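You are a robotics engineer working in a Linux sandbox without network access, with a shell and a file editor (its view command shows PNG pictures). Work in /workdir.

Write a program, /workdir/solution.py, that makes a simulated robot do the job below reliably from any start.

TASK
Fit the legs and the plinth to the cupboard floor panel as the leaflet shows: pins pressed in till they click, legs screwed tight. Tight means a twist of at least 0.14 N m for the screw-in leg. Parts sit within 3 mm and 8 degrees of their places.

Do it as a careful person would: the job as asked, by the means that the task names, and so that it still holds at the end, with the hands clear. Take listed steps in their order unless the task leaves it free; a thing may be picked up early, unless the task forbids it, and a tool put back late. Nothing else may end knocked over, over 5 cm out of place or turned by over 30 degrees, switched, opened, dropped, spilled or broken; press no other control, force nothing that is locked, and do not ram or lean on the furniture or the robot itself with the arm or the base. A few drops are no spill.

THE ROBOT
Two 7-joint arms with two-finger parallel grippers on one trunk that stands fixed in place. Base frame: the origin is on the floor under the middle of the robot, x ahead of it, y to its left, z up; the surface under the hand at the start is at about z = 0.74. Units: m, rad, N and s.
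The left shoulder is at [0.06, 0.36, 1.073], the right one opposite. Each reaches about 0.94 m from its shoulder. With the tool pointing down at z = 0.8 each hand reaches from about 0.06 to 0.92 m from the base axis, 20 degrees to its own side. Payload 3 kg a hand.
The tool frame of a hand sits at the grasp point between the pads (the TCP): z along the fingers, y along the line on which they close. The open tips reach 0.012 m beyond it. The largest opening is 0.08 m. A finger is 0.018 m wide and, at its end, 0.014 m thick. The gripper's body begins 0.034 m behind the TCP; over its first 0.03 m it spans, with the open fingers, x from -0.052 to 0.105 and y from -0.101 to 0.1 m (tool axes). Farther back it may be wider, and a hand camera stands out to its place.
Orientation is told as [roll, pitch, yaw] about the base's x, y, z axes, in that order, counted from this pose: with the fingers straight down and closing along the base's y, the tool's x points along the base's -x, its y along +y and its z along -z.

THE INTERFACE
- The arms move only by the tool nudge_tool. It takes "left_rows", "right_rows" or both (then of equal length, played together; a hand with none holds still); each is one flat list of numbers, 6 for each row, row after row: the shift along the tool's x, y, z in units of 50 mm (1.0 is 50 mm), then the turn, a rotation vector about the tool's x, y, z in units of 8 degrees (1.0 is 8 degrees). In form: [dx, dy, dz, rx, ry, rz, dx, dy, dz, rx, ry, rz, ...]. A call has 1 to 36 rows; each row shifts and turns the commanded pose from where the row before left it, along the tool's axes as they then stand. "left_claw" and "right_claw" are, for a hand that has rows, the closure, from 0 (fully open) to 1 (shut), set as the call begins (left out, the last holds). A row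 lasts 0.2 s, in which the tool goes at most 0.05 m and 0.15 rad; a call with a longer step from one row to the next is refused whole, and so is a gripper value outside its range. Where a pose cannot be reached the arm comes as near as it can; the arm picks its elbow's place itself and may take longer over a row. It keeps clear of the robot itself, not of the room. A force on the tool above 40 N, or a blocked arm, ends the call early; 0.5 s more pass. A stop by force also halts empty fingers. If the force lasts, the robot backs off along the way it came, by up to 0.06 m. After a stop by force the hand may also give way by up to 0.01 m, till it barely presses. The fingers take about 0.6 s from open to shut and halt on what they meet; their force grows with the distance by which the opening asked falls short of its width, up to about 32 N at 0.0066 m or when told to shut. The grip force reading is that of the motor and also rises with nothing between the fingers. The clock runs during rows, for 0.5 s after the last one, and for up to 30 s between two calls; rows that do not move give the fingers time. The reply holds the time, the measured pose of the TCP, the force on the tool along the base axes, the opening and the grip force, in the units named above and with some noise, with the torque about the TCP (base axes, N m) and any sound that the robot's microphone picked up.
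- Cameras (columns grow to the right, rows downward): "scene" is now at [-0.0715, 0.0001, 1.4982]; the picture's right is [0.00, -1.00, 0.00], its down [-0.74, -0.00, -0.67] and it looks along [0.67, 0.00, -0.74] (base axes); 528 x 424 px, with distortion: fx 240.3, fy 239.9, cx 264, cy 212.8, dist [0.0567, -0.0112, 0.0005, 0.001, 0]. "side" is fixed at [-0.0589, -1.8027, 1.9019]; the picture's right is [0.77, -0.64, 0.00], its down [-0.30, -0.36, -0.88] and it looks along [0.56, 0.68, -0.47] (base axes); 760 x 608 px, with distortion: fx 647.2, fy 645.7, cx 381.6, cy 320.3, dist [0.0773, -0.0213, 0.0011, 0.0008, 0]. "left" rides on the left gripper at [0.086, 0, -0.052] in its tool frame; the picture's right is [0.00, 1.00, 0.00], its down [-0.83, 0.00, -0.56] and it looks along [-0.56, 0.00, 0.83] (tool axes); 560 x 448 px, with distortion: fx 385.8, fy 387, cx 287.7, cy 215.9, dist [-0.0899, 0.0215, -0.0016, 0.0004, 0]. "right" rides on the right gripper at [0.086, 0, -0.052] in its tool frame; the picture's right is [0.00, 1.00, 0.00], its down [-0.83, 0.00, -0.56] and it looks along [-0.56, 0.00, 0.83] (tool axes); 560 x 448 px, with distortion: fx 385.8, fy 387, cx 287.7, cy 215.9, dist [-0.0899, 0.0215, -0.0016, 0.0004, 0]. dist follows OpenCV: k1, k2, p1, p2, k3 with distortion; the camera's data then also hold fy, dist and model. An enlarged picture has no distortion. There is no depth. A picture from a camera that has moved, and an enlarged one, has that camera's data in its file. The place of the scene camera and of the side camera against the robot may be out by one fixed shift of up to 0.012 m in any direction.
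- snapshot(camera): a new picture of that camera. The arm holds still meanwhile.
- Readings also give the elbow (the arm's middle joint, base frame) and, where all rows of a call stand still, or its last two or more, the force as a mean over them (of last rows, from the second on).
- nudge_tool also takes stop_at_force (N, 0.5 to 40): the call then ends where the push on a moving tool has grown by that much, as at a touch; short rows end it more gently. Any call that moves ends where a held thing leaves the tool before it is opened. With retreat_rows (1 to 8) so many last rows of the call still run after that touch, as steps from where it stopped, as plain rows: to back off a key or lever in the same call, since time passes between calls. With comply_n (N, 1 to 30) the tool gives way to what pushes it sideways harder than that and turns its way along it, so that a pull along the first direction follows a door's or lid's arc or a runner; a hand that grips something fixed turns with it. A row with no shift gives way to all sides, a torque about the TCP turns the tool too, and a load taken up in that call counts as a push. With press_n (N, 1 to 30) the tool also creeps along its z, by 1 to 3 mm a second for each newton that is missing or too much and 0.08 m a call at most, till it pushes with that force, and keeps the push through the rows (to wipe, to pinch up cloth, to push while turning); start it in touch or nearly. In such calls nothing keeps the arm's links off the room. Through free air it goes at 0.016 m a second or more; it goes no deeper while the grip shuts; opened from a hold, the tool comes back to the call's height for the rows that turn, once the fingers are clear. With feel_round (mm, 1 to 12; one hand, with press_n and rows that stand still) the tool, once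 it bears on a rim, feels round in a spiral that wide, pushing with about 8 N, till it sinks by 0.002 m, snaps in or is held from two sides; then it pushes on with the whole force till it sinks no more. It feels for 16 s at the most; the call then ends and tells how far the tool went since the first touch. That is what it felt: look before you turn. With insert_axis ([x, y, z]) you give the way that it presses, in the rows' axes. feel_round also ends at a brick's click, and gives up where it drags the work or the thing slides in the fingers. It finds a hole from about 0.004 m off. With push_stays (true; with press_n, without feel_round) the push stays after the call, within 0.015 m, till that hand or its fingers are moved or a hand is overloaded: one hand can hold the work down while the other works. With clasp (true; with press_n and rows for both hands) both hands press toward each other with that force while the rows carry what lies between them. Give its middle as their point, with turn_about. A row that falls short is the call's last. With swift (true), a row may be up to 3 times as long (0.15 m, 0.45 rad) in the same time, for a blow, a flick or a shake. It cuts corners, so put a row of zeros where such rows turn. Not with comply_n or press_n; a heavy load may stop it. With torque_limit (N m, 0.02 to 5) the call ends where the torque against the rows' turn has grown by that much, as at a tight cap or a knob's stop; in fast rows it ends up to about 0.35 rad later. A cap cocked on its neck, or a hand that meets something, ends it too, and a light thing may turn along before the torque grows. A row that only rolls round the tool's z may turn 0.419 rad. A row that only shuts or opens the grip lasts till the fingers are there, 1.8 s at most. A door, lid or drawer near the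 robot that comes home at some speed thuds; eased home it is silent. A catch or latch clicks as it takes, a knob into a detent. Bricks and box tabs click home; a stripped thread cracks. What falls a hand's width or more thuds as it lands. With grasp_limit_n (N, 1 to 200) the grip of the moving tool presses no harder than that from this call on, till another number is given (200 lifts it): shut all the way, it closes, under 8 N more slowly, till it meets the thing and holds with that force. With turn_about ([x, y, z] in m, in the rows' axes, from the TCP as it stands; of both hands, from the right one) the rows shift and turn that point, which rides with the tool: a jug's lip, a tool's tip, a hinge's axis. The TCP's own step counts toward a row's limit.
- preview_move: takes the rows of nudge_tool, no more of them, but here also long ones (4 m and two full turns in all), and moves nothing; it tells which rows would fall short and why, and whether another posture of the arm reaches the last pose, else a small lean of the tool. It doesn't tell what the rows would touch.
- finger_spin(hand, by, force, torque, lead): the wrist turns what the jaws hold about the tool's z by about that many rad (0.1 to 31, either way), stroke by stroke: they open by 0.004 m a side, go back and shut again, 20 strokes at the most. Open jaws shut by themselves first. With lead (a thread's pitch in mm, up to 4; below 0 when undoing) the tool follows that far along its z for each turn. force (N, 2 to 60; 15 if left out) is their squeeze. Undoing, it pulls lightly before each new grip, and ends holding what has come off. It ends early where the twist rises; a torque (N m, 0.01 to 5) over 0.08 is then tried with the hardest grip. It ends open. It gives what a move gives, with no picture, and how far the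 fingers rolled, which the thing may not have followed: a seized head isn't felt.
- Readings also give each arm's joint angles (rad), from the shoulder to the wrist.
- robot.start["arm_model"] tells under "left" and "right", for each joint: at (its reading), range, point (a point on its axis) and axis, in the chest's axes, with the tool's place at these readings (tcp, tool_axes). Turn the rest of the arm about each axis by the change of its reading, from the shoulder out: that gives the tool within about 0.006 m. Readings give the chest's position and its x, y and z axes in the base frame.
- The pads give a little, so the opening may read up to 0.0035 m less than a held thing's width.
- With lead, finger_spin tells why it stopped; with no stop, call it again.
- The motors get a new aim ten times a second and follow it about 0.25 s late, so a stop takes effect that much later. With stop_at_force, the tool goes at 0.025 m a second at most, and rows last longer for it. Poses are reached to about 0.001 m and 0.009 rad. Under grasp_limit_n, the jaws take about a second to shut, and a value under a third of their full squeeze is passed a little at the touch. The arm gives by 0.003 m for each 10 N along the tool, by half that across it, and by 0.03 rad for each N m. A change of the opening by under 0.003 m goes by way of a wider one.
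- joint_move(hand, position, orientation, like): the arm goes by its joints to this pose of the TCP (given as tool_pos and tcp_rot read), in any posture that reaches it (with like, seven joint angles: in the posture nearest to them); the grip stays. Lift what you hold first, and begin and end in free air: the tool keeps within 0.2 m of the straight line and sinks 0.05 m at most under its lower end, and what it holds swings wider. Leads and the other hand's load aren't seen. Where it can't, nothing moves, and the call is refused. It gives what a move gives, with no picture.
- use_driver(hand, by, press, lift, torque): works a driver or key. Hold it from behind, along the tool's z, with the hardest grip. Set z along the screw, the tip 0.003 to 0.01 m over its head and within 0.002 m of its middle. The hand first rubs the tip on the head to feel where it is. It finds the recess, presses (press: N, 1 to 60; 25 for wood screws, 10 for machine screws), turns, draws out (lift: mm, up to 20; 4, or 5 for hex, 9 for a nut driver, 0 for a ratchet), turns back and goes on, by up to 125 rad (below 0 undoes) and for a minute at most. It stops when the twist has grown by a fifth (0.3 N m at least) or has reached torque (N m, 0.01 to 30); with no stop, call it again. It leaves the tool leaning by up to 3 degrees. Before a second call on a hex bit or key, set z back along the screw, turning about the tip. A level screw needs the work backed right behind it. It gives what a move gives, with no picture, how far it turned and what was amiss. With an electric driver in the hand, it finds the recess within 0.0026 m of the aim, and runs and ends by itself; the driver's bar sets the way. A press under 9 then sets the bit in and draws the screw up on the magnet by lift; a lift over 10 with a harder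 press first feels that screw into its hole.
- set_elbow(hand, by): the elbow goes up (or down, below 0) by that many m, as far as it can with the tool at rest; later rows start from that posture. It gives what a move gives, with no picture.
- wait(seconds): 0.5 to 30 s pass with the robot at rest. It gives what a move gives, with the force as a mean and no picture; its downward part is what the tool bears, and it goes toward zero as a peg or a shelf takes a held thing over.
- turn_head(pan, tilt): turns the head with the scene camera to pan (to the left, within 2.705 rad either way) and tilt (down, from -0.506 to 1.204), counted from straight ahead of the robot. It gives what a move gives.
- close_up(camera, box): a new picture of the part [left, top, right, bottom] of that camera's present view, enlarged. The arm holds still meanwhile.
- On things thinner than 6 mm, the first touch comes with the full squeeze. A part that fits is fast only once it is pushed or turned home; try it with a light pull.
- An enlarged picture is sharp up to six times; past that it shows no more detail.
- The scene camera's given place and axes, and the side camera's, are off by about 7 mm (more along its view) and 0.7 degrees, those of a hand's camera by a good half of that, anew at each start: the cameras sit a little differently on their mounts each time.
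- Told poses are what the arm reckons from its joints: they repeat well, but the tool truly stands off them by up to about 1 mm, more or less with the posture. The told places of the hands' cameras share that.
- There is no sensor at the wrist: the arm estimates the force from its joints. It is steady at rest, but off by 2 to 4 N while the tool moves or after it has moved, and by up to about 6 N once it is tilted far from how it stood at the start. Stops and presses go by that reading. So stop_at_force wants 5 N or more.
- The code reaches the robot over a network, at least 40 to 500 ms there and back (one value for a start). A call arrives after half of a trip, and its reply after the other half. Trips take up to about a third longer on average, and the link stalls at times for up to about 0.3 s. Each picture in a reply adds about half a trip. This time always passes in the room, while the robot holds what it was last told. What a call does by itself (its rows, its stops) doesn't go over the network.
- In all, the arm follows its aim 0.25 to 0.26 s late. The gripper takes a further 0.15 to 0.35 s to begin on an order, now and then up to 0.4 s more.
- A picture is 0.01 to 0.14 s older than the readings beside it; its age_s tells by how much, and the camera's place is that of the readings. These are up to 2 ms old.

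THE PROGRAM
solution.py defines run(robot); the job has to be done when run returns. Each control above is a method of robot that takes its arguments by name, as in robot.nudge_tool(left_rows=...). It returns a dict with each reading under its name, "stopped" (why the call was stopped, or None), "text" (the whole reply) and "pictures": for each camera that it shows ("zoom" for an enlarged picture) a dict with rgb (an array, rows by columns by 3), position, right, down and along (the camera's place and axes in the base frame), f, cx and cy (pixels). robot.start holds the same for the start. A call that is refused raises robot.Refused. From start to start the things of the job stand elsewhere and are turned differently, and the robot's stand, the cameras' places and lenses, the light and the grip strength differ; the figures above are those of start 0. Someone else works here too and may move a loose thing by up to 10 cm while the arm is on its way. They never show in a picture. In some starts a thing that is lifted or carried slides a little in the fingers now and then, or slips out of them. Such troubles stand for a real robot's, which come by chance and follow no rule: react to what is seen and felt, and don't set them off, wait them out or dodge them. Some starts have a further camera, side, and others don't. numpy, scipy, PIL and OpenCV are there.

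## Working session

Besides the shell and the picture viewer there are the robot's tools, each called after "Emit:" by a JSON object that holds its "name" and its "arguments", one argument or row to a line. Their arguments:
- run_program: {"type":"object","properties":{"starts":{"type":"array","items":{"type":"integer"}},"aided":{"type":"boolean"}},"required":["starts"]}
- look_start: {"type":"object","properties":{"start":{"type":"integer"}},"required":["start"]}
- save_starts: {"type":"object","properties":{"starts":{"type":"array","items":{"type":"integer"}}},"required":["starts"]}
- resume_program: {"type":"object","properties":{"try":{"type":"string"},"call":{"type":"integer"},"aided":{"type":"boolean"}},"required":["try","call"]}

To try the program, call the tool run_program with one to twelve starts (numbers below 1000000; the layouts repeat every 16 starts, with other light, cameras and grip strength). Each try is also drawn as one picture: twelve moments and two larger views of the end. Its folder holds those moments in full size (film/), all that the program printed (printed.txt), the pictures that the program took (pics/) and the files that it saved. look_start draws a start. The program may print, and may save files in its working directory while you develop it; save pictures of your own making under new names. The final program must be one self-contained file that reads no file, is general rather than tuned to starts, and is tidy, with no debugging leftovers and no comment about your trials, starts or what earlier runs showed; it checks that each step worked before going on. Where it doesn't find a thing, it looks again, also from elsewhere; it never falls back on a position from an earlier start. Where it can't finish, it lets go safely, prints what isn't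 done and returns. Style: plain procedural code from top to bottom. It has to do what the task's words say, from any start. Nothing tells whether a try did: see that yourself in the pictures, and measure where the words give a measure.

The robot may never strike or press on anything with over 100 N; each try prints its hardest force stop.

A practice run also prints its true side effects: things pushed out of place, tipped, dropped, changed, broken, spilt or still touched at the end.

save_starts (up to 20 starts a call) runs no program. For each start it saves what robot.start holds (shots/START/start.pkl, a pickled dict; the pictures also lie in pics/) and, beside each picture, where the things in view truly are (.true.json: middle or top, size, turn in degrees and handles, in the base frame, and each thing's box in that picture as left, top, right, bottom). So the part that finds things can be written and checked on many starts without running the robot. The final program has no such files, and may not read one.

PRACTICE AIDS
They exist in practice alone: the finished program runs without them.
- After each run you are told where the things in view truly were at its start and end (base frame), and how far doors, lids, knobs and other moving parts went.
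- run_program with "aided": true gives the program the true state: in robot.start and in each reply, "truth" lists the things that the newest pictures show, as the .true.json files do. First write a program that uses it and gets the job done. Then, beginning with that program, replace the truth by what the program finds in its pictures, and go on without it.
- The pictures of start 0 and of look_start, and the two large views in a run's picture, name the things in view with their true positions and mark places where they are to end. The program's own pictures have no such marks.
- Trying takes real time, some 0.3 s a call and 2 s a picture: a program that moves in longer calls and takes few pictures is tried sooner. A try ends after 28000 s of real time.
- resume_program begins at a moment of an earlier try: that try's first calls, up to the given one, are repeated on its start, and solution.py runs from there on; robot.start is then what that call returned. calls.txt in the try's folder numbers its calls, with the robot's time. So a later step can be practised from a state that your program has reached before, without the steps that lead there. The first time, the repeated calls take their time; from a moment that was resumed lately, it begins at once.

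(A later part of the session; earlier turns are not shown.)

```bash
cd /workdir && cat src/a_head.py src/b_shape.py src/c_arm.py src/e_parts.py
```

```text
"""Fit sockets, pins, ring clips, legs and the plinth to the cupboard floor panel, in the leaflet's order."""
from types import SimpleNamespace as Record

import cv2
import numpy as np
from scipy import ndimage
from scipy.spatial import ConvexHull
from scipy.spatial.transform import Rotation

MM = 0.001
DEG = np.pi / 180
HANDS = ("left", "right")
UP = np.array([0.0, 0.0, 1.0])


# ---------------------------------------------------------------- poses (4 x 4 matrices)

def pose(place=(0, 0, 0), axes=None):
    T = np.eye(4)
    T[:3, 3] = place
    if axes is not None:
        T[:3, :3] = axes
    return T


def turn(axis, angle):
    """A pose that turns about the x (0), y (1) or z (2) axis."""
    T = np.eye(4)
    i, j = (axis + 1) % 3, (axis + 2) % 3
    T[i, i] = T[j, j] = np.cos(angle)
    T[j, i] = np.sin(angle)
    T[i, j] = -T[j, i]
    return T


def step_pose(d):
    """The pose of a small step: three shifts and a rotation vector."""
    return pose(d[:3], cv2.Rodrigues(np.array(d[3:6], float))[0])


def pose_step(T):
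    return np.r_[T[:3, 3], Rotation.from_matrix(T[:3, :3]).as_rotvec()]


def inverse(T):
    return pose(-T[:3, 3] @ T[:3, :3], T[:3, :3].T)


def carry(T, points):
    return np.asarray(points) @ T[:3, :3].T + T[:3, 3]


def shifted(T, by):
    return pose(T[:3, 3] + by, T[:3, :3])


def unit(v):
    return v / np.maximum(np.linalg.norm(v, axis=-1, keepdims=True), 1e-12)


def angle_between(a, b):
    return float(np.arccos(np.clip(unit(a) @ unit(b), -1, 1)))


def wrapped(angle):
    return (angle + np.pi) % (2 * np.pi) - np.pi


def heading(T):
    return float(np.arctan2(T[1, 0], T[0, 0]))


def swung(T, axis, to):
    """The pose turned by the shortest way so that a direction (in its own axes) points as asked."""
    now = T[:3, :3] @ axis
    return pose(T[:3, 3], step_pose(np.r_[0, 0, 0, unit(np.cross(now, to)) * angle_between(now, to)])[:3, :3] @ T[:3, :3])


def upright(T):
    return swung(T, UP, UP)


# ---------------------------------------------------------------- shapes, built of rods and blocks (given in mm)

def rod(radius, z0, z1, x=0.0, y=0.0, top_radius=None):
    r1 = radius if top_radius is None else top_radius
    r = max(radius, r1)
    return Record(round=True, r0=radius * MM, r1=r1 * MM, axis=np.array([x, y]) * MM,
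                  lo=np.array([x - r, y - r, z0]) * MM, hi=np.array([x + r, y + r, z1]) * MM)


def block(x0, x1, y0, y1, z0, z1):
    return Record(round=False, lo=np.array([x0, y0, z0]) * MM, hi=np.array([x1, y1, z1]) * MM)


def solid_gap(s, p):
    """How far the points lie outside one rod or block (below 0: inside), never overrated."""
    if not s.round:
        return np.maximum(s.lo - p, p - s.hi).max(axis=-1)
    z = p[..., 2]
    radius = s.r0 + (s.r1 - s.r0) * np.clip((z - s.lo[2]) / (s.hi[2] - s.lo[2]), 0, 1)
    aside = np.hypot(p[..., 0] - s.axis[0], p[..., 1] - s.axis[1]) - radius
    return np.maximum(aside, np.maximum(s.lo[2] - z, z - s.hi[2]))


def shape_gap(shape, p):
    gap = np.min([solid_gap(s, p) for s in shape.solids], axis=0)
    for c in shape.cuts:
        gap = np.maximum(gap, -solid_gap(c, p))
    return gap


def spread(a, b, spacing):
    n = max(int(round((b - a) / spacing)), 1)
    return a + (np.arange(n) + 0.5) * (b - a) / n


def solid_edges(s, spacing):
    """Points on the edges of one rod or block, and the edges' directions."""
    points, ways = [], []
    if s.round:
        for r, z in ((s.r0, s.lo[2]), (s.r1, s.hi[2])):
            a = spread(0, 2 * np.pi, min(spacing / r, 0.3))
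            points.append(np.c_[s.axis[0] + r * np.cos(a), s.axis[1] + r * np.sin(a), 0 * a + z])
            ways.append(np.c_[-np.sin(a), np.cos(a), 0 * a])
    else:
        for k in range(3):
            along = spread(s.lo[k], s.hi[k], spacing)
            for u in (s.lo, s.hi):
                for v in (s.lo, s.hi):
                    p = np.zeros((len(along), 3))
                    p[:, k], p[:, (k + 1) % 3], p[:, (k + 2) % 3] = along, u[(k + 1) % 3], v[(k + 2) % 3]
                    points.append(p)
                    ways.append(np.tile(np.eye(3)[k], (len(along), 1)))
    return np.vstack(points), np.vstack(ways)


def solid_skin(s, spacing):
    """Points all over the surface of one rod or block."""
    ticks = [np.linspace(a, b, int(np.ceil((b - a) / spacing)) + 1) for a, b in zip(s.lo, s.hi)]
    if s.round:
        rings = [(s.r0 + (s.r1 - s.r0) * (z - s.lo[2]) / (s.hi[2] - s.lo[2]), z) for z in ticks[2]]
        rings += [(r, z) for rim, z in (rings[0], rings[-1]) for r in np.arange(spacing / 3, rim, spacing)]
        circles = [(r, z, spread(0, 2 * np.pi, spacing / r)) for r, z in rings]
        return np.vstack([np.c_[s.axis[0] + r * np.cos(a), s.axis[1] + r * np.sin(a), 0 * a + z]
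                          for r, z, a in circles])
    faces = [[t[[0, -1]] if i == k else t for i, t in enumerate(ticks)] for k in range(3)]
    return np.vstack([np.stack(np.meshgrid(*face), -1).reshape(-1, 3) for face in faces])


def make_shape(solids, cuts=(), edge_spacing=2.0, skin_spacing=1.5):
    """A shape with its true edges (creases of the whole body) and a cloud of surface points."""
    through = [Record(**{**vars(c), "lo": c.lo - 0.2 * MM * UP, "hi": c.hi + 0.2 * MM * UP}) for c in cuts]
    shape = Record(solids=list(solids), cuts=through, spacing=edge_spacing * MM)
    every = list(solids) + list(cuts)
    points, ways = (np.vstack(a) for a in zip(*[solid_edges(s, shape.spacing) for s in every]))
    across = unit(np.cross(ways, [0.37, 0.55, 0.75]))
    a = spread(0, 2 * np.pi, np.pi / 16)[:, None, None]
    ring = points + 0.25 * MM * (np.cos(a) * across + np.sin(a) * np.cross(ways, across))
    filled = (shape_gap(shape, ring) < 0).mean(axis=0)
    crease = (abs(filled - 0.5) > 0.08) & (filled > 0.1) & (filled < 0.9)
    shape.edges, shape.ways, shape.convex = points[crease], ways[crease], filled[crease] < 0.5
    skin = np.vstack([solid_skin(s, skin_spacing * MM) for s in every])
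    shape.skin = skin[abs(shape_gap(shape, skin)) < 0.05 * MM]
    shape.lo, shape.hi = shape.skin.min(axis=0), shape.skin.max(axis=0)
    shape.middle = (shape.lo + shape.hi) / 2
    shape.radius = np.linalg.norm(shape.skin - shape.middle, axis=1).max()
    return shape


def ray_span(s, start, way):
    """Where rays enter and leave one rod or block."""
    way = np.where(abs(way) < 1e-9, 1e-9, way)
    a, b = (s.lo - start) / way, (s.hi - start) / way
    enter, leave = np.minimum(a, b).max(axis=1), np.maximum(a, b).min(axis=1)
    if s.round:
        off, flat = start[:, :2] - s.axis, way[:, :2]
        square, mixed = (flat ** 2).sum(axis=1), (off * flat).sum(axis=1)
        root = np.sqrt(np.maximum(mixed ** 2 - square * ((off ** 2).sum(axis=1) - min(s.r0, s.r1) ** 2), 0))
        enter, leave = np.maximum(enter, (-mixed - root) / square), np.minimum(leave, (root - mixed) / square)
    return enter, leave


def hidden_by(shape, points, eye, least=0.6 * MM):
    """Which points the shape hides from the eye; all in the shape's frame."""
    reach = np.linalg.norm(eye - points, axis=1)
    way = (eye - points) / reach[:, None]
    cuts = [ray_span(c, points, way) for c in shape.cuts]
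    hidden = np.zeros(len(points), bool)
    for s in shape.solids:
        enter, leave = ray_span(s, points, way)
        enter = np.maximum(enter, 0)
        through = leave - enter
        for a, b in cuts:
            through -= np.maximum(np.minimum(leave, b) - np.maximum(enter, a), 0)
        hidden |= (through > least) & (leave < reach)
    return hidden


def visible_edges(shape, eye):
    """The creases and the rods' outlines that an eye sees: points and directions, in the shape's frame."""
    points, ways = [shape.edges], [shape.ways]
    for s in shape.solids:
        if s.round and s.hi[2] - s.lo[2] > 3 * MM:
            off, slope = eye[:2] - s.axis, (s.r1 - s.r0) / (s.hi[2] - s.lo[2])
            cosine = (s.r0 + slope * (eye[2] - s.lo[2])) / max(np.hypot(*off), 1e-9)
            if abs(cosine) < 0.95:
                z = spread(s.lo[2], s.hi[2], shape.spacing / 2)
                r = s.r0 + slope * (z - s.lo[2])
                for a in np.arctan2(off[1], off[0]) + np.array([-1, 1]) * np.arccos(cosine):
                    p = np.c_[s.axis[0] + r * np.cos(a), s.axis[1] + r * np.sin(a), z]
                    p = p[abs(shape_gap(shape, p)) < 0.05 * MM]
                    points.append(p)
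                    ways.append(np.tile(unit(np.array([slope * np.cos(a), slope * np.sin(a), 1])), (len(p), 1)))
    points, ways = np.vstack(points), np.vstack(ways)
    seen = ~hidden_by(shape, points, eye) & (abs((unit(eye - points) * ways).sum(axis=1)) < 0.95)
    return points[seen], ways[seen]


# ---------------------------------------------------------------- the arms: reach, paths and calls

DOWNWARD = turn(1, np.pi)


def told_tool(reply, hand):
    axes = Rotation.from_euler("xyz", reply[hand + "_tcp_rot"]).as_matrix() @ DOWNWARD[:3, :3]
    return pose(reply[hand + "_tool_pos"], axes)


def told_camera(picture):
    u, _, vt = np.linalg.svd(np.c_[picture["right"], picture["down"], picture["along"]])
    return pose(picture["position"], u @ vt)


def make_arm(robot, hand):
    start, model = robot.start, robot.start["arm_model"][hand]
    chest = pose(start["chest position"], np.array(start["chest axes"]).T)
    tool = told_tool(start, hand)
    return Record(robot=robot, hand=hand, tool=tool, aim=tool, joints=np.array(start[hand + "_joint angles"]),
                  opening=start[hand + "_opening"], force=np.zeros(3), held=None, grip=None, width=0, resting=False,
                  lens=inverse(tool) @ told_camera(start["pictures"][hand]), picture=start["pictures"][hand],
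                  mount=np.eye(4), bench=np.eye(4), white=np.zeros(3),
                  at=np.array(model["at"]), limits=np.array(model["range"]),
                  points=carry(chest, model["point"]), axes=unit(np.array(model["axis"]) @ chest[:3, :3].T),
                  tool_at=chest @ pose(model["tcp"], np.array(model["tool_axes"]).T))


def forward(arm, joints):
    """For many sets of joint angles: the tool's poses, and each joint's place and axis."""
    n = len(joints)
    R, p = np.tile(np.eye(3), (n, 1, 1)), np.zeros((n, 3))
    places, axes = np.zeros((n, 7, 3)), np.zeros((n, 7, 3))
    for i in range(7):
        places[:, i], axes[:, i] = R @ arm.points[i] + p, R @ arm.axes[i]
        K = np.cross(np.eye(3), arm.axes[i])
        angle = (joints[:, i] - arm.at[i])[:, None, None]
        R = R @ (np.eye(3) + np.sin(angle) * K + (1 - np.cos(angle)) * (K @ K))
        p = places[:, i] - R @ arm.points[i]
    tools = np.tile(np.eye(4), (n, 1, 1))
    tools[:, :3, :3], tools[:, :3, 3] = R @ arm.tool_at[:3, :3], R @ arm.tool_at[:3, 3] + p
    return tools, places, axes


def lean_and_yaw(tools):
    """Split orientations into a yaw of the downward tool and the lean (a rotation vector) that follows it."""
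    z = tools[..., :3, 2]
    lean = unit(np.cross(-UP, z)) * np.arccos(np.clip(-z[..., 2:], -1, 1))
    x = Rotation.from_rotvec(-lean).apply(np.array(tools[..., :3, 0]))
    return lean, np.arctan2(-x[..., 1], -x[..., 0])


def bearing(arm, tools):
    """The direction from the shoulder to the wrist."""
    wrist = tools[..., :3, 3] - 0.2 * tools[..., :3, 2] - arm.points[0]
    return np.arctan2(wrist[..., 1], wrist[..., 0])


def solve_joints(arm, tools):
    """Joint angles (elbow up, wrist not flipped) for many tool poses, and how easy each is: below 0 it is too hard."""
    low, high = arm.limits.T
    swing = bearing(arm, tools) - bearing(arm, arm.tool_at)
    roll = lean_and_yaw(tools)[1] - lean_and_yaw(arm.tool_at)[1] - swing
    joints = np.tile(arm.at, (len(tools), 1))
    joints[:, 0] += np.sign(arm.axes[0, 2]) * swing
    middle = (low[6] + high[6]) / 2
    joints[:, 6] = middle + wrapped(joints[:, 6] + np.sign(arm.axes[6, 2]) * roll - middle)
    give = np.array([1, 1, 0.25, 1, 1, 1, 1])
    for _ in range(22):
        now, places, axes = forward(arm, joints)
        error = np.c_[tools[:, :3, 3] - now[:, :3, 3],
                      0.3 * Rotation.from_matrix(tools[:, :3, :3] @ now[:, :3, :3].transpose(0, 2, 1)).as_rotvec()]
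        J = np.concatenate([np.cross(axes, now[:, None, :3, 3] - places), 0.3 * axes], axis=2) * give[:, None]
        change = give * (J @ np.linalg.solve(J.transpose(0, 2, 1) @ J + 2e-4 * np.eye(6), error[..., None]))[..., 0]
        joints = joints + change / np.maximum(abs(change).max(axis=1, keepdims=True) / 0.4, 1)
        joints[:, 3] = np.clip(joints[:, 3], 0.55, high[3] + 0.2)
    ease = np.minimum(joints - low, high - joints).min(axis=1) - 0.12
    ease = np.min([ease, joints[:, 3] - 0.72, joints[:, 5]], axis=0)
    return joints, np.where(np.linalg.norm(error, axis=1) < 1 * MM, ease, -1.0)


def reach_path(arm, stops, step=0.045):
    """Tool poses from the present aim through the stops, resting at each and rolling as the wrist's range allows."""
    tools = np.array([arm.aim] + list(stops))
    leans, yaws = lean_and_yaw(tools)
    rolls = np.r_[arm.joints[6], solve_joints(arm, tools[1:])[0][:, 6]] * np.sign(arm.axes[6, 2])
    path = []
    for i in range(len(stops)):
        yaw = wrapped(yaws[i + 1] - yaws[i])
        if abs(yaw) > 0.5:
            expected = rolls[i + 1] - rolls[i] + bearing(arm, tools[i + 1]) - bearing(arm, tools[i])
            yaw = expected + wrapped(yaw - expected)
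        shift, lean = tools[i + 1, :3, 3] - tools[i, :3, 3], leans[i + 1] - leans[i]
        count = int(max(np.linalg.norm(shift) / step, (abs(yaw) + np.linalg.norm(lean)) / 0.14)) + 1
        for s in np.arange(1, count + 1) / count:
            path.append(step_pose(np.r_[tools[i, :3, 3] + s * shift, leans[i] + s * lean])
                        @ turn(2, yaws[i] + s * yaw) @ DOWNWARD)
        if i + 1 < len(stops) and count > 1:
            path.append(path[-1])
    return path


def as_rows(start, path):
    steps = [pose_step(inverse(a) @ b) for a, b in zip([start] + path, path)]
    return [float(x) for d in steps for x in np.r_[d[:3] / 0.05, d[3:] / (8 * DEG)]]


def note_tool(arm, tool):
    arm.tool = tool
    if arm.held:
        arm.held.pose = inverse(arm.bench) @ tool @ arm.grip


def take_readings(arm, reply):
    note_tool(arm, told_tool(reply, arm.hand))
    arm.joints, arm.force = np.array(reply[arm.hand + "_joint angles"]), np.array(reply[arm.hand + "_wrist_force"])
    arm.opening = reply[arm.hand + "_opening"]
    return reply


def pose_gap(a, b):
    """The distance and the angle between two poses."""
    d = pose_step(inverse(a) @ b)
    return np.linalg.norm(d[:3]), np.linalg.norm(d[3:])


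def follow(arm, path, claw=None, **options):
    """Send the tool along a path (told base frame) and keep track of the pose that the robot is left aiming at."""
    if claw is not None:
        options[arm.hand + "_claw"] = float(np.clip(claw, 0, 1))
    for k in range(0, len(path), 36):
        part = path[k:k + 36]
        reply = take_readings(arm, arm.robot.nudge_tool(**{arm.hand + "_rows": as_rows(arm.aim, part)}, **options))
        if "now the measured one" in reply["text"] or "out of reach" in reply["text"]:
            arm.aim = arm.tool
        elif reply["stopped"]:
            way = unit(part[-1][:3, 3] - arm.aim[:3, 3])
            nearest = min([arm.aim] + part, key=lambda T: pose_gap(T, arm.tool)[0])
            arm.aim = shifted(nearest, way * (way @ (arm.tool[:3, 3] - nearest[:3, 3])))
        else:
            arm.aim = part[-1]
            continue
        break
    return reply


# ---------------------------------------------------------------- the parts, the bench and the hand
# The bench frame lies on the panel's top, in the middle of its holes: x away from the robot, y to its left.

def orientations(steepest, step, yaws):
    """Rotations that lean the z axis by up to that much in all directions, each with so many turns about it."""
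    rings = [(lean, spread(0, 2 * np.pi, step * DEG / max(np.sin(lean), 0.01)))
             for lean in np.arange(0, steepest + 1, step) * DEG]
    return np.array([(turn(2, way) @ turn(1, lean) @ turn(2, yaw - way))[:3, :3] for lean, ways in rings
                     for way in ways for yaw in np.arange(yaws) * 2 * np.pi / yaws])


def make_kind(name, count, solids, cuts, spacing, fittings=(), **facts):
    """A kind of part. core: a ball inside it (x, y, z, radius in mm). turns: how it may lie."""
    kind, body = make_shape(solids + list(fittings), cuts, spacing, spacing), make_shape(solids, cuts, spacing, 10)
    corners = body.edges[ConvexHull(body.edges).vertices].astype(np.float32)
    vars(kind).update(facts, name=name, count=count, body=body, corners=corners[::len(corners) // 100 + 1])
    return kind


SOCKET = make_kind(
    "socket", 4, [rod(27.8, 0, 4.3), rod(19, 4.3, 32), rod(19, 32, 33, top_radius=18), rod(7, -12, 0),
                  block(20, 46.6, -10.8, 10.8, 0, 4.3), block(17, 25.6, -4.5, 4.5, 1, 15.4)],
    [rod(13.5, 8, 33), rod(4.5, 0, 4.3, 37)], 2.0,
    colour="dark", core=(0, 0, 16, 14), rests=(8, 36), cell=4 * MM, turns=orientations(180, 36, 9), round=False,
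    entry=12 * MM, thread=0, push=14)
PIN = make_kind(
    "pin", 4, [rod(7, 0, 11.5), rod(3.85, -15.1, 0), rod(2.95, -16, -15.1, top_radius=3.85)], [], 1.0,
    colour="orange", core=(0, 0, 5.8, 3), rests=(-10, 28), cell=2.5 * MM, turns=orientations(180, 22.5, 1), round=True,
    entry=16 * MM, thread=0, push=26)
CLIP = make_kind(
    "clip", 2, [rod(23.7, 0, 13.2), block(-46, -21, -8.9, 8.9, 0, 13.2)],
    [rod(19.65, 0, 13.2), rod(4.25, 0, 13.2, -38), block(15, 30, -5.1, 5.1, 0, 13.2)], 2.0,
    colour="grey", core=(-27, 0, 6.6, 3), rests=(0, 20), cell=3 * MM, turns=orientations(25, 25, 16), round=False,
    entry=28.5 * MM, thread=0, push=8)
LEG = make_kind(
    "leg", 4, [rod(27.3, 56, 64.5), rod(27.3, 64.5, 66.5, top_radius=25.8), rod(15.9, 2, 56), rod(17.3, 0, 2),
               rod(10.5, -21.5, 0)], [rod(19.3, 66, 66.5)], 2.5,
    colour="dark", core=(0, 0, 35, 13), rests=(4, 62), cell=4 * MM, turns=orientations(180, 18, 1), round=True,
    entry=21.5 * MM, thread=12.6 * MM, push=6)
PLINTH = make_kind(
    "plinth", 1, [block(-16, 0, -148, 148, 0, 98)], [], 4.0,
    [s for y in (105, -105) for s in (block(0, 2, y - 12, y + 12, 22, 52), block(0, 17.5, y - 7, y + 7, 22, 33),
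                                      rod(3.2, 10.5, 22, 11.7, y))],
    colour="oak", core=(-8, 0, 60, 5), rests=(45, 70), cell=6 * MM, turns=orientations(0, 15, 72), round=False,
    entry=7.2 * MM, thread=0, push=14)

SOCKET_HOLES = [(x, y) for x in (61.5, -61.5) for y in (105, -105)]
PIN_HOLES = [(x, y) for x in (24.5, -24.5) for y in (105, -105)]
PANEL = make_shape([block(-136.5, 103.5, -150, 150, -18, 0)],
                   [rod(7.5, -18, 0, *at) for at in SOCKET_HOLES] + [rod(3.9, -18, 0, *at) for at in PIN_HOLES],
                   edge_spacing=6, skin_spacing=20)

# What is fixed round the panel: the three racks, the clamps and the blocks that steady the plinth.
TABLE = -18 * MM
SOCKET_RACK = block(-166.5, 38.5, 183, 340, -18, -2)
JIG = Record(cuts=[], solids=PANEL.solids + [
    SOCKET_RACK, block(-166.5, -6.5, -335, -190, -18, 8),
    block(23.5, 123.5, -290, -190, -18, -2), block(-9.5, 10.5, 141, 162, -18, 4), block(-9.5, 10.5, -162, -141, -18, 4),
    block(225, 420, -420, -151, -18, -12)
] + [block(x, x + 11, y - 12, y + 12, -18, -6) for x in (126, 157) for y in (60, -60)])
RACK_HOLES = [rod(r, -18, 8, x, y) for r, xs, ys in ((8.3, (-126.5, -18.5), (218, 305)), (13, (-131.5, -41.5), (-218, -305)),
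                                                     (4.5, (48.5, 98.5), (-215, -265))) for x in xs for y in ys]
WORK_AREA = block(-212, 290, -440, 372, -18, 125)
CLUTTER = block(-168, 125, -570, -388, -18, 12)
OVERHANGS = [block(40, 480, 445, 600, -18, 272), block(272, 420, -490, -100, -18, 243)]


def finger_blocks(opening):
    """Both fingers in the tool's frame."""
    o = opening / 2 / MM
    return [block(-x, x, *sorted((side * (o + inner), side * (o + outer))), z0, z1) for side in (1, -1)
            for x, inner, outer, z0, z1 in ((9, 0, 14, -7, 12), (10, 4, 20, -16, -7), (10.5, 8, 26, -36, -16))]


HAND_BODY = [block(-24, 24, -104, 104, -60, -33), block(-33, 33, -104, 104, -100, -60),
             block(-54, 0, -25, 25, -100, -42), block(58, 107, -21, 21, -85, -33), block(28, 97, -12, 12, -125, -68)]
WRIST = [rod(50, -130, -85), rod(72, -260, -130)]
BODY_CLOUD = np.vstack([make_shape(HAND_BODY, skin_spacing=10).skin, make_shape(WRIST, skin_spacing=17).skin])
FINGER_CLOUD = make_shape(finger_blocks(0)[:3], skin_spacing=4.7).skin

# The forearm's underside: balls, placed from the wrist toward the elbow and toward the arm's inner side.
FOREARM = np.array([(0, -5), (0, 40), (0, 80), (70, 0), (70, 75), (150, 0), (150, 60), (230, 0)]) * MM
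BALL = 52 * MM * np.array([(turn(2, way) @ turn(1, lean))[:3, 2] for lean, count in ((np.pi, 1), (2.3, 6), (1.6, 7))
                           for way in np.arange(count) * 2 * np.pi / count])


def finger_cloud(opening):
    finger = FINGER_CLOUD + [0, opening / 2, 0]
    return np.vstack([finger, finger * [1, -1, 1]])


def hand_cloud(opening):
    return np.vstack([finger_cloud(opening), BODY_CLOUD])


def hand_shape(opening):
    return Record(solids=finger_blocks(opening) + HAND_BODY + WRIST, cuts=[], middle=np.zeros(3), radius=0.25)
```

```bash
cd /workdir && cat src/h_room.py src/i_move.py src/j_survey.py
```

```text
# ---------------------------------------------------------------- height maps of the bench

CELL = 1.5 * MM
MAP_CORNER = np.array([-330, -570]) * MM
MAP_POINTS = MAP_CORNER + CELL * np.stack(np.meshgrid(np.arange(580), np.arange(760), indexing="ij"), -1)


def cells(points):
    i = np.clip((points[..., :2] - MAP_CORNER) / CELL + 0.5, 0, np.array(MAP_POINTS.shape[:2]) - 1).astype(np.int32)
    return i[..., 0] * MAP_POINTS.shape[1] + i[..., 1]


def widened(heights, by):
    side = 2 * int(round(by / CELL)) + 1
    return cv2.dilate(heights, cv2.getStructuringElement(cv2.MORPH_ELLIPSE if side > 3 else cv2.MORPH_RECT, (side,) * 2))


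def footprint(s):
    return solid_gap(s, np.dstack([MAP_POINTS, np.full(MAP_POINTS.shape[:2], (s.lo[2] + s.hi[2]) / 2)])) < 0


JIG_HEIGHTS = np.max([np.where(footprint(s), s.hi[2], TABLE) for s in JIG.solids], axis=0).astype(np.float32)
HOLLOW = np.any([footprint(s) for s in PANEL.cuts + RACK_HOLES], axis=0)


def fixed_heights(far_edge):
    """The table, the jig, the clutter and the leaflets' stands: one leans back from the work area, two lean toward it."""
    x, y = MAP_POINTS[..., 0], MAP_POINTS[..., 1]
    beyond = np.max([x - far_edge, -0.5 - y, np.minimum(y - 0.41, x - 0.04), np.minimum(x - 0.235, -0.15 - y)], axis=0)
    slopes = TABLE + np.clip(beyond / np.tan(25 * DEG), 0, 0.29)
    blocks = [np.where(footprint(s), s.hi[2], TABLE) for s in OVERHANGS + [CLUTTER]]
    return np.max([JIG_HEIGHTS, slopes] + blocks, axis=0).astype(np.float32)


def bedrock(things):
    """The heights under which no part can lie: the jig with its holes, and the plinth."""
    solid = Record(ground=np.where(HOLLOW, np.float32(TABLE), JIG_HEIGHTS))
    return -widened(-heights_with(solid, [t for t in things if t.kind is PLINTH]), 3 * CELL)


def table_edge(views):
    """For each column of the map, where the bare table ends at the foot of the leaflet."""
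    plane = np.dstack([MAP_POINTS, np.full(MAP_POINTS.shape[:2], TABLE)])
    green = sum(in_frame(v, uv) * sample(colour_mask(v.tones / v.arm.white, "green"), uv)
                for v, uv in ((v, project(v, plane)) for v in views))
    bare = ndimage.binary_opening(green > 0, iterations=3)
    return np.maximum(ndimage.median_filter((bare * MAP_POINTS[..., 0]).max(axis=0), 61), 0.255)


def heights_with(world, things):
    """The height map with these things on it."""
    heights = world.ground.copy()
    for t in things:
        points = carry(t.pose, t.kind.skin)
        np.maximum.at(heights.reshape(-1), cells(points), points[:, 2])
    return -widened(-widened(heights, 2 * CELL), 2 * CELL)


def sunk(heights, poses, cloud):
    """For each pose of a point cloud: how deep it reaches into the map (below 0: it is clear by that much)."""
    points = (cloud @ poses[:, :3, :3].transpose(0, 2, 1) + poses[:, None, :3, 3]).astype(np.float32)
    return (heights.take(cells(points)) - points[..., 2]).max(axis=1)


# ---------------------------------------------------------------- moving about and looking (bench frame)

class Setback(Exception):
    """A step didn't work out; the things concerned have to be looked at again."""


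def tool_of(arm):
    return inverse(arm.bench) @ arm.tool


def aim_of(arm):
    return inverse(arm.bench) @ arm.aim


def slipped(arm):
    return arm.held and arm.opening < arm.width - 4 * MM


def drive(arm, path, opening, **options):
    reply = follow(arm, path, None if opening is None else 1 - opening / 0.08, **options)
    if slipped(arm):
        raise Setback("a %s has slipped out of the %s hand" % (arm.held.kind.name, arm.hand))
    return reply


def move(arm, stops, step=0.045, opening=None, **options):
    return drive(arm, reach_path(arm, [arm.bench @ T for T in stops], step), opening, **options)


def stay(arm, rows=1, opening=None, **options):
    return drive(arm, [arm.aim] * rows, opening, **options)


def glide(arm, stops, step=0.045, opening=None, **options):
    """A move through free air that ends at rest; there the tool shows how far the reckoned aim has drifted."""
    reply = move(arm, list(stops) + [stops[-1]], step, opening, **options)
    distance, angle = pose_gap(arm.aim, arm.tool)
    share = 1 if distance > 1.5 * MM or angle > 0.015 else 0.4
    arm.aim = arm.aim @ step_pose(share * pose_step(inverse(arm.aim) @ arm.tool))
    if reply["stopped"]:
        raise Setback("the %s hand was stopped on its way: %s" % (arm.hand, reply["stopped"]))


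def settle(arm, target):
    """Go the last short way to a pose, and make up for what is left over."""
    for _ in range(4):
        glide(arm, [target], 0.02)
        distance, angle = pose_gap(tool_of(arm), target)
        if distance < 0.6 * MM and angle < 0.009:
            break


def postures(arm, tools):
    """For many tool poses: how easy they are for the arm, and points on the underside of its forearm."""
    joints, ease = solve_joints(arm, arm.bench @ tools)
    _, places, axes = forward(arm, joints)
    inward = -np.sign(arm.points[0, 1] * arm.axes[5, 1]) * axes[:, 5]
    centres = places[:, None, 4] + FOREARM @ np.stack([unit(places[:, 3] - places[:, 4]), inward], axis=1)
    return ease, (carry(inverse(arm.bench), centres)[:, :, None] + BALL).reshape(len(tools), -1, 3).astype(np.float32)


def ease_of(arm, tools, heights):
    """How easy these poses are for the arm; below 0 they are too hard, or the forearm would touch something."""
    ease, forearm = postures(arm, tools)
    return np.where((heights.take(cells(forearm)) > forearm[..., 2]).any(axis=1), -1, ease)


def obstacles(world, arm, margin):
    """The heights that this hand has to clear: the parts, and the other hand if it holds one."""
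    hands = [Record(kind=Record(skin=hand_cloud(a.opening)), pose=tool_of(a)) for a in world.arms if a is not arm and a.held]
    heights = heights_with(world, [t for t in world.things if t is not arm.held] + world.ghosts + hands)
    return np.maximum(widened(np.where(world.ground > 20 * MM, np.float32(0), heights), margin), world.ground - margin)


def way_across(arm, target, heights, cloud):
    """The lowest clear way to a place over the target: straight, or else turning the hand over the panel."""
    here, ways = aim_of(arm), []
    for level in min(here[2, 3], target[2, 3]) + np.arange(0, 0.32, 0.025):
        ends = [shifted(T, UP * max(level - T[2, 3], 0)) for T in (here, target)]
        inward = [pose(np.r_[np.clip(T[:2, 3], [-0.3, -0.3], [0.09, 0.24]), T[2, 3]], T[:3, :3]) for T in ends]
        for between in ([], inward, [swung(T, UP, -UP) for T in inward]):
            stops = [ends[0], *between, ends[1]]
            path = reach_path(Record(**{**vars(arm), "aim": arm.bench @ ends[0]}), arm.bench @ np.array(stops), 0.02)
            path = inverse(arm.bench) @ np.array(path)
            fault = max(sunk(heights, path, cloud).max() + 12 * MM, 0)
            ease = [-1] if fault else ease_of(arm, path, heights)
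            if min(ease) > np.clip(min(ease[0], ease[-1]), -0.1, 0.1) - 0.08:
                return stops
            ways.append((fault - 10 * MM * min(ease), stops))
    return min(ways, key=lambda way: way[0])[1]


def wound_up(arm):
    """Whether the arm has drifted out of its usual posture, with the elbow swung out or a joint flipped over."""
    usual = solve_joints(arm, arm.tool[None])[0][0]
    elbows = forward(arm, np.array([usual, arm.joints]))[1][:, 3]
    return np.linalg.norm(elbows[0] - elbows[1]) > (0.2 if arm.held else 0.1) or abs(usual - arm.joints)[[0, 4]].max() > 1.5


def unwind(arm):
    """Bring the arm back into its usual posture, high over the bench."""
    glide(arm, [shifted(aim_of(arm), (0.34 - aim_of(arm)[2, 3]) * UP)])
    place = [0.58, 0.25 if arm.hand == "left" else -0.25, 1.12]
    usual = solve_joints(arm, (pose(place) @ DOWNWARD)[None])[0][0]
    try:
        take_readings(arm, arm.robot.joint_move(hand=arm.hand, position=place, orientation=[0, 0, 0], like=usual.tolist()))
    except arm.robot.Refused:
        take_readings(arm, arm.robot.set_elbow(hand=arm.hand, by=0.3))
    arm.aim = arm.tool


def travel(world, arm, target, opening=None):
    """Take the hand, with what it holds, up, across and down to a pose; the other hand makes room if it is empty."""
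    for other in world.arms:
        if other is not arm and not other.resting and not other.held:
            rest(world, other)
    arm.resting = False
    cross(world, arm, target, opening)


def cross(world, arm, target, opening=None):
    """Go to a pose by a way that clears the known things, and a leg wherever it may have been put."""
    heights = np.maximum(obstacles(world, arm, 12 * MM), np.float32(65 * MM))
    cloud = hand_cloud(max(arm.opening, opening or 0))
    if arm.held:
        cloud = np.vstack([cloud, carry(arm.grip, arm.held.kind.skin[::5])])
    for attempt in range(3):
        if attempt == 2 or wound_up(arm):
            unwind(arm)
        glide(arm, way_across(arm, target, heights, cloud) + [target], opening=opening)
        distance, angle = pose_gap(tool_of(arm), target)
        if distance < 4 * MM and angle < 0.04:
            return
    raise Setback("the %s hand doesn't reach its aim" % arm.hand)


def rest(world, arm):
    """Put the hand away, high at its own side."""
    cross(world, arm, inverse(arm.bench) @ pose([0.35, 0.42 if arm.hand == "left" else -0.42, 1.05]) @ DOWNWARD)
    arm.resting = True


def picture(arm, place=None, size=None):
    """A picture from the hand's camera without distortion: the whole view, or a part of that size round a place."""
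    rows, columns = arm.picture["rgb"].shape[:2]
    box = np.array([0, 0, columns, rows], float)
    if place is not None:
        q = carry(inverse(tool_of(arm) @ arm.lens @ arm.mount), place)
        half = box[2:] / 2 * np.clip(arm.picture["f"] * size / max(q[2], 0.03) / rows, 1 / 6, 1)
        middle = arm.picture["f"] * q[:2] / max(q[2], 0.03) + [arm.picture["cx"], arm.picture["cy"]]
        middle = np.clip(middle, half, box[2:] - half)
        box = np.r_[middle - half, middle + half]
    zoom = arm.robot.close_up(camera=arm.hand, box=[float(b) for b in box])["pictures"]["zoom"]
    note_tool(arm, told_camera(zoom) @ inverse(arm.lens))
    return make_view(arm, zoom)


def look(world, arms, place, distance, yaw, lean):
    """A whole view of a place, from as near to that side (yaw) and that lean from the vertical as an arm can."""
    ways = [(abs(dy) + 2 * abs(dl), turn(2, yaw + dy) @ turn(1, 34 * DEG - lean - dl) @ DOWNWARD)
            for dy in np.arange(-12, 12) * 15 * DEG for dl in np.arange(-1, 4) * 9 * DEG]
    choices = []
    for arm in arms:
        tools = np.array([shifted(T, place - (T @ arm.lens)[:3, 3] - distance * (T @ arm.lens)[:3, 2]) for _, T in ways])
        heights = widened(obstacles(world, arm, 12 * MM), 10 * MM)
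        good = (ease_of(arm, tools, heights) > 0.12) & (sunk(heights, tools, hand_cloud(0.08)) < -20 * MM)
        choices += [(ways[i][0] + 0.5 * arm.resting, arm, tools[i]) for i in np.flatnonzero(good)]
    if not choices:
        return []
    _, arm, tool = min(choices, key=lambda c: c[0])
    travel(world, arm, tool, opening=0.08)
    return [picture(arm)]


# ---------------------------------------------------------------- keeping track of the parts

def find_bench(world):
    """Look for the panel on the table in front of the robot; it gives the bench frame."""
    for x, y in ((0.6, 0.05), (0.6, 0.25), (0.6, -0.15), (0.45, 0.05), (0.72, 0.05)):
        for arm in world.arms:
            arm.bench = pose([x, y, 0.74 - TABLE])
        for view in look(world, world.arms[:1], np.zeros(3), 0.42, -100 * DEG, 0):
            T, fit = locate_panel(view, 0.0)
            if fit > 0.6:
                for arm in world.arms:
                    arm.bench = arm.bench @ T
                return
    raise Setback("the panel isn't to be seen")


def survey(world, twist=0):
    """Views of the whole bench; each hand takes the panel and its own side, from all round."""
    views = []
    for arm, side in zip(world.arms, (1, -1)):
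        stations = [(0, 40 * side, 420, -100 * side, 0)] + [(-40 * side, 0, 310, yaw, 34) for yaw in (-160, -90, 0, 90)[::side]]
        stations += [(-130, 0, 330, 0, 0) if side > 0 else (210, 0, 330, -160, 0)]
        stations += [(x, 260 * side, 330, yaw, 22) for x, way in ((150, 1), (-100, -1)) for yaw in (-150, -30, 90)[::way]]
        for x, y, distance, yaw, lean in stations:
            views += look(world, [arm], np.array([x, y, 0]) * MM, distance * MM, yaw * DEG + twist, lean * DEG)
    return views


def missing(world, kind):
    return kind.count - sum(t.kind is kind for t in world.things)


def take_stock(world, views, area=WORK_AREA):
    """Add the missing parts that these views show. Tells whether all are known now."""
    for kinds in ([PLINTH], [LEG, SOCKET], [CLIP], [PIN]):
        found = find_parts(world, kinds, views, area) if views and any(missing(world, k) for k in kinds) else []
        for kind in kinds:
            world.things += [t for t in found if t.kind is kind][:missing(world, kind)]
    world.ghosts = [g for g in world.ghosts if missing(world, g.kind) and not any(
        t.kind is g.kind and np.linalg.norm(centre_of(t) - centre_of(g)) < t.kind.radius for t in world.things)]
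    return not any(missing(world, kind) for kind in KINDS)


def forget(world, thing, dropped=False):
    """Strike a part off the list, and note where to look for it; till it is found, the hands keep off its old place."""
    world.things = [t for t in world.things if t is not thing]
    world.ghosts += [] if dropped else [thing]
    world.trails.append(thing)


def review(world, views):
    """Forget the loose parts that near views should show, but don't; one found again where it was missed is believed."""
    for thing in [t for t in world.things if not t.fitted and all(t is not arm.held for arm in world.arms)]:
        place, others = centre_of(thing), [t for t in world.things if t is not thing]
        near = [v for v in views if np.linalg.norm(v.camera[:3, 3] - place) < 0.4]
        windows = windows_on(place, max(1.6 * thing.kind.radius, 40 * MM), thing.kind.colour, near, others)
        alike, shown = likeness(thing.kind, thing.pose, windows) if windows else (0, 0)
        if shown > 0.5 and alike < 0.3 and all(np.linalg.norm(place - p) > 4 * MM for p in world.missed):
            world.missed.append(place)
            forget(world, thing)


def search(world):
    """Look from several sides for the parts that have been lost sight of."""
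    while world.trails:
        place, views = np.clip(centre_of(world.trails[0]), WORK_AREA.lo, WORK_AREA.hi) * [1, 1, 0], []
        reach = 0.12 + world.trails[0].kind.radius
        area = Record(lo=np.maximum(place - reach, WORK_AREA.lo), hi=np.minimum(place + reach, WORK_AREA.hi))
        for ways in (((-150, 22), (-30, 22), (90, 22)), ((30, 34), (-90, 5), (150, 34))):
            for yaw, lean in ways:
                views += look(world, world.arms, place, 0.15 + reach, yaw * DEG, lean * DEG)
            review(world, views)
            if take_stock(world, views, area):
                world.trails = []
                return
        world.trails = [t for t in world.trails[1:] if missing(world, t.kind)]


def refit(world, thing, T, views, frame, spreads, reaches=(4, 2.5, 1.5, 1, 0.7)):
    """The part's pose in fresh views, near where it is thought to be, and a grade for how well it shows there."""
    kind, viewers = thing.kind, [v.arm for v in views]
    others = [t for t in world.things if t is not thing]
    others += [Record(kind=hand_shape(a.opening), pose=tool_of(a)) for a in world.arms
               if not a.resting and any(a is not viewer for viewer in viewers)]
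    screens = screens_near(others, carry(T, kind.middle), kind.radius) + [(JIG, np.eye(4))]
    T, edges = fit_pose(kind, T, views, reaches, screens, firmness(T, frame, spreads))
    windows = windows_on(carry(T, kind.middle), max(1.6 * kind.radius, 30 * MM), kind.colour, views[-1:], others)
    alike, shown = likeness(kind, T, windows) if windows else (0, 0)
    weight = min(shown / 0.3, 1)
    return T, max((edges + weight * alike) / (1 + weight), 0 if kind is PIN else edges - 0.12)


def confirm(world, thing, T, views):
    """Note the part's exact pose from fresh views; if it isn't there, it has to be looked for."""
    spreads = (3, 3, 0.7, 0.5, 0.5, 5) if T[2, 2] > 0.999 else (3, 3, 1.5, 2, 2, 5)
    T, grade = refit(world, thing, T, views, pose(carry(T, thing.kind.middle)), spreads)
    if grade < 0.55:
        forget(world, thing)
        raise Setback("a %s isn't where it was" % thing.kind.name)
    thing.pose = T
    return T
```

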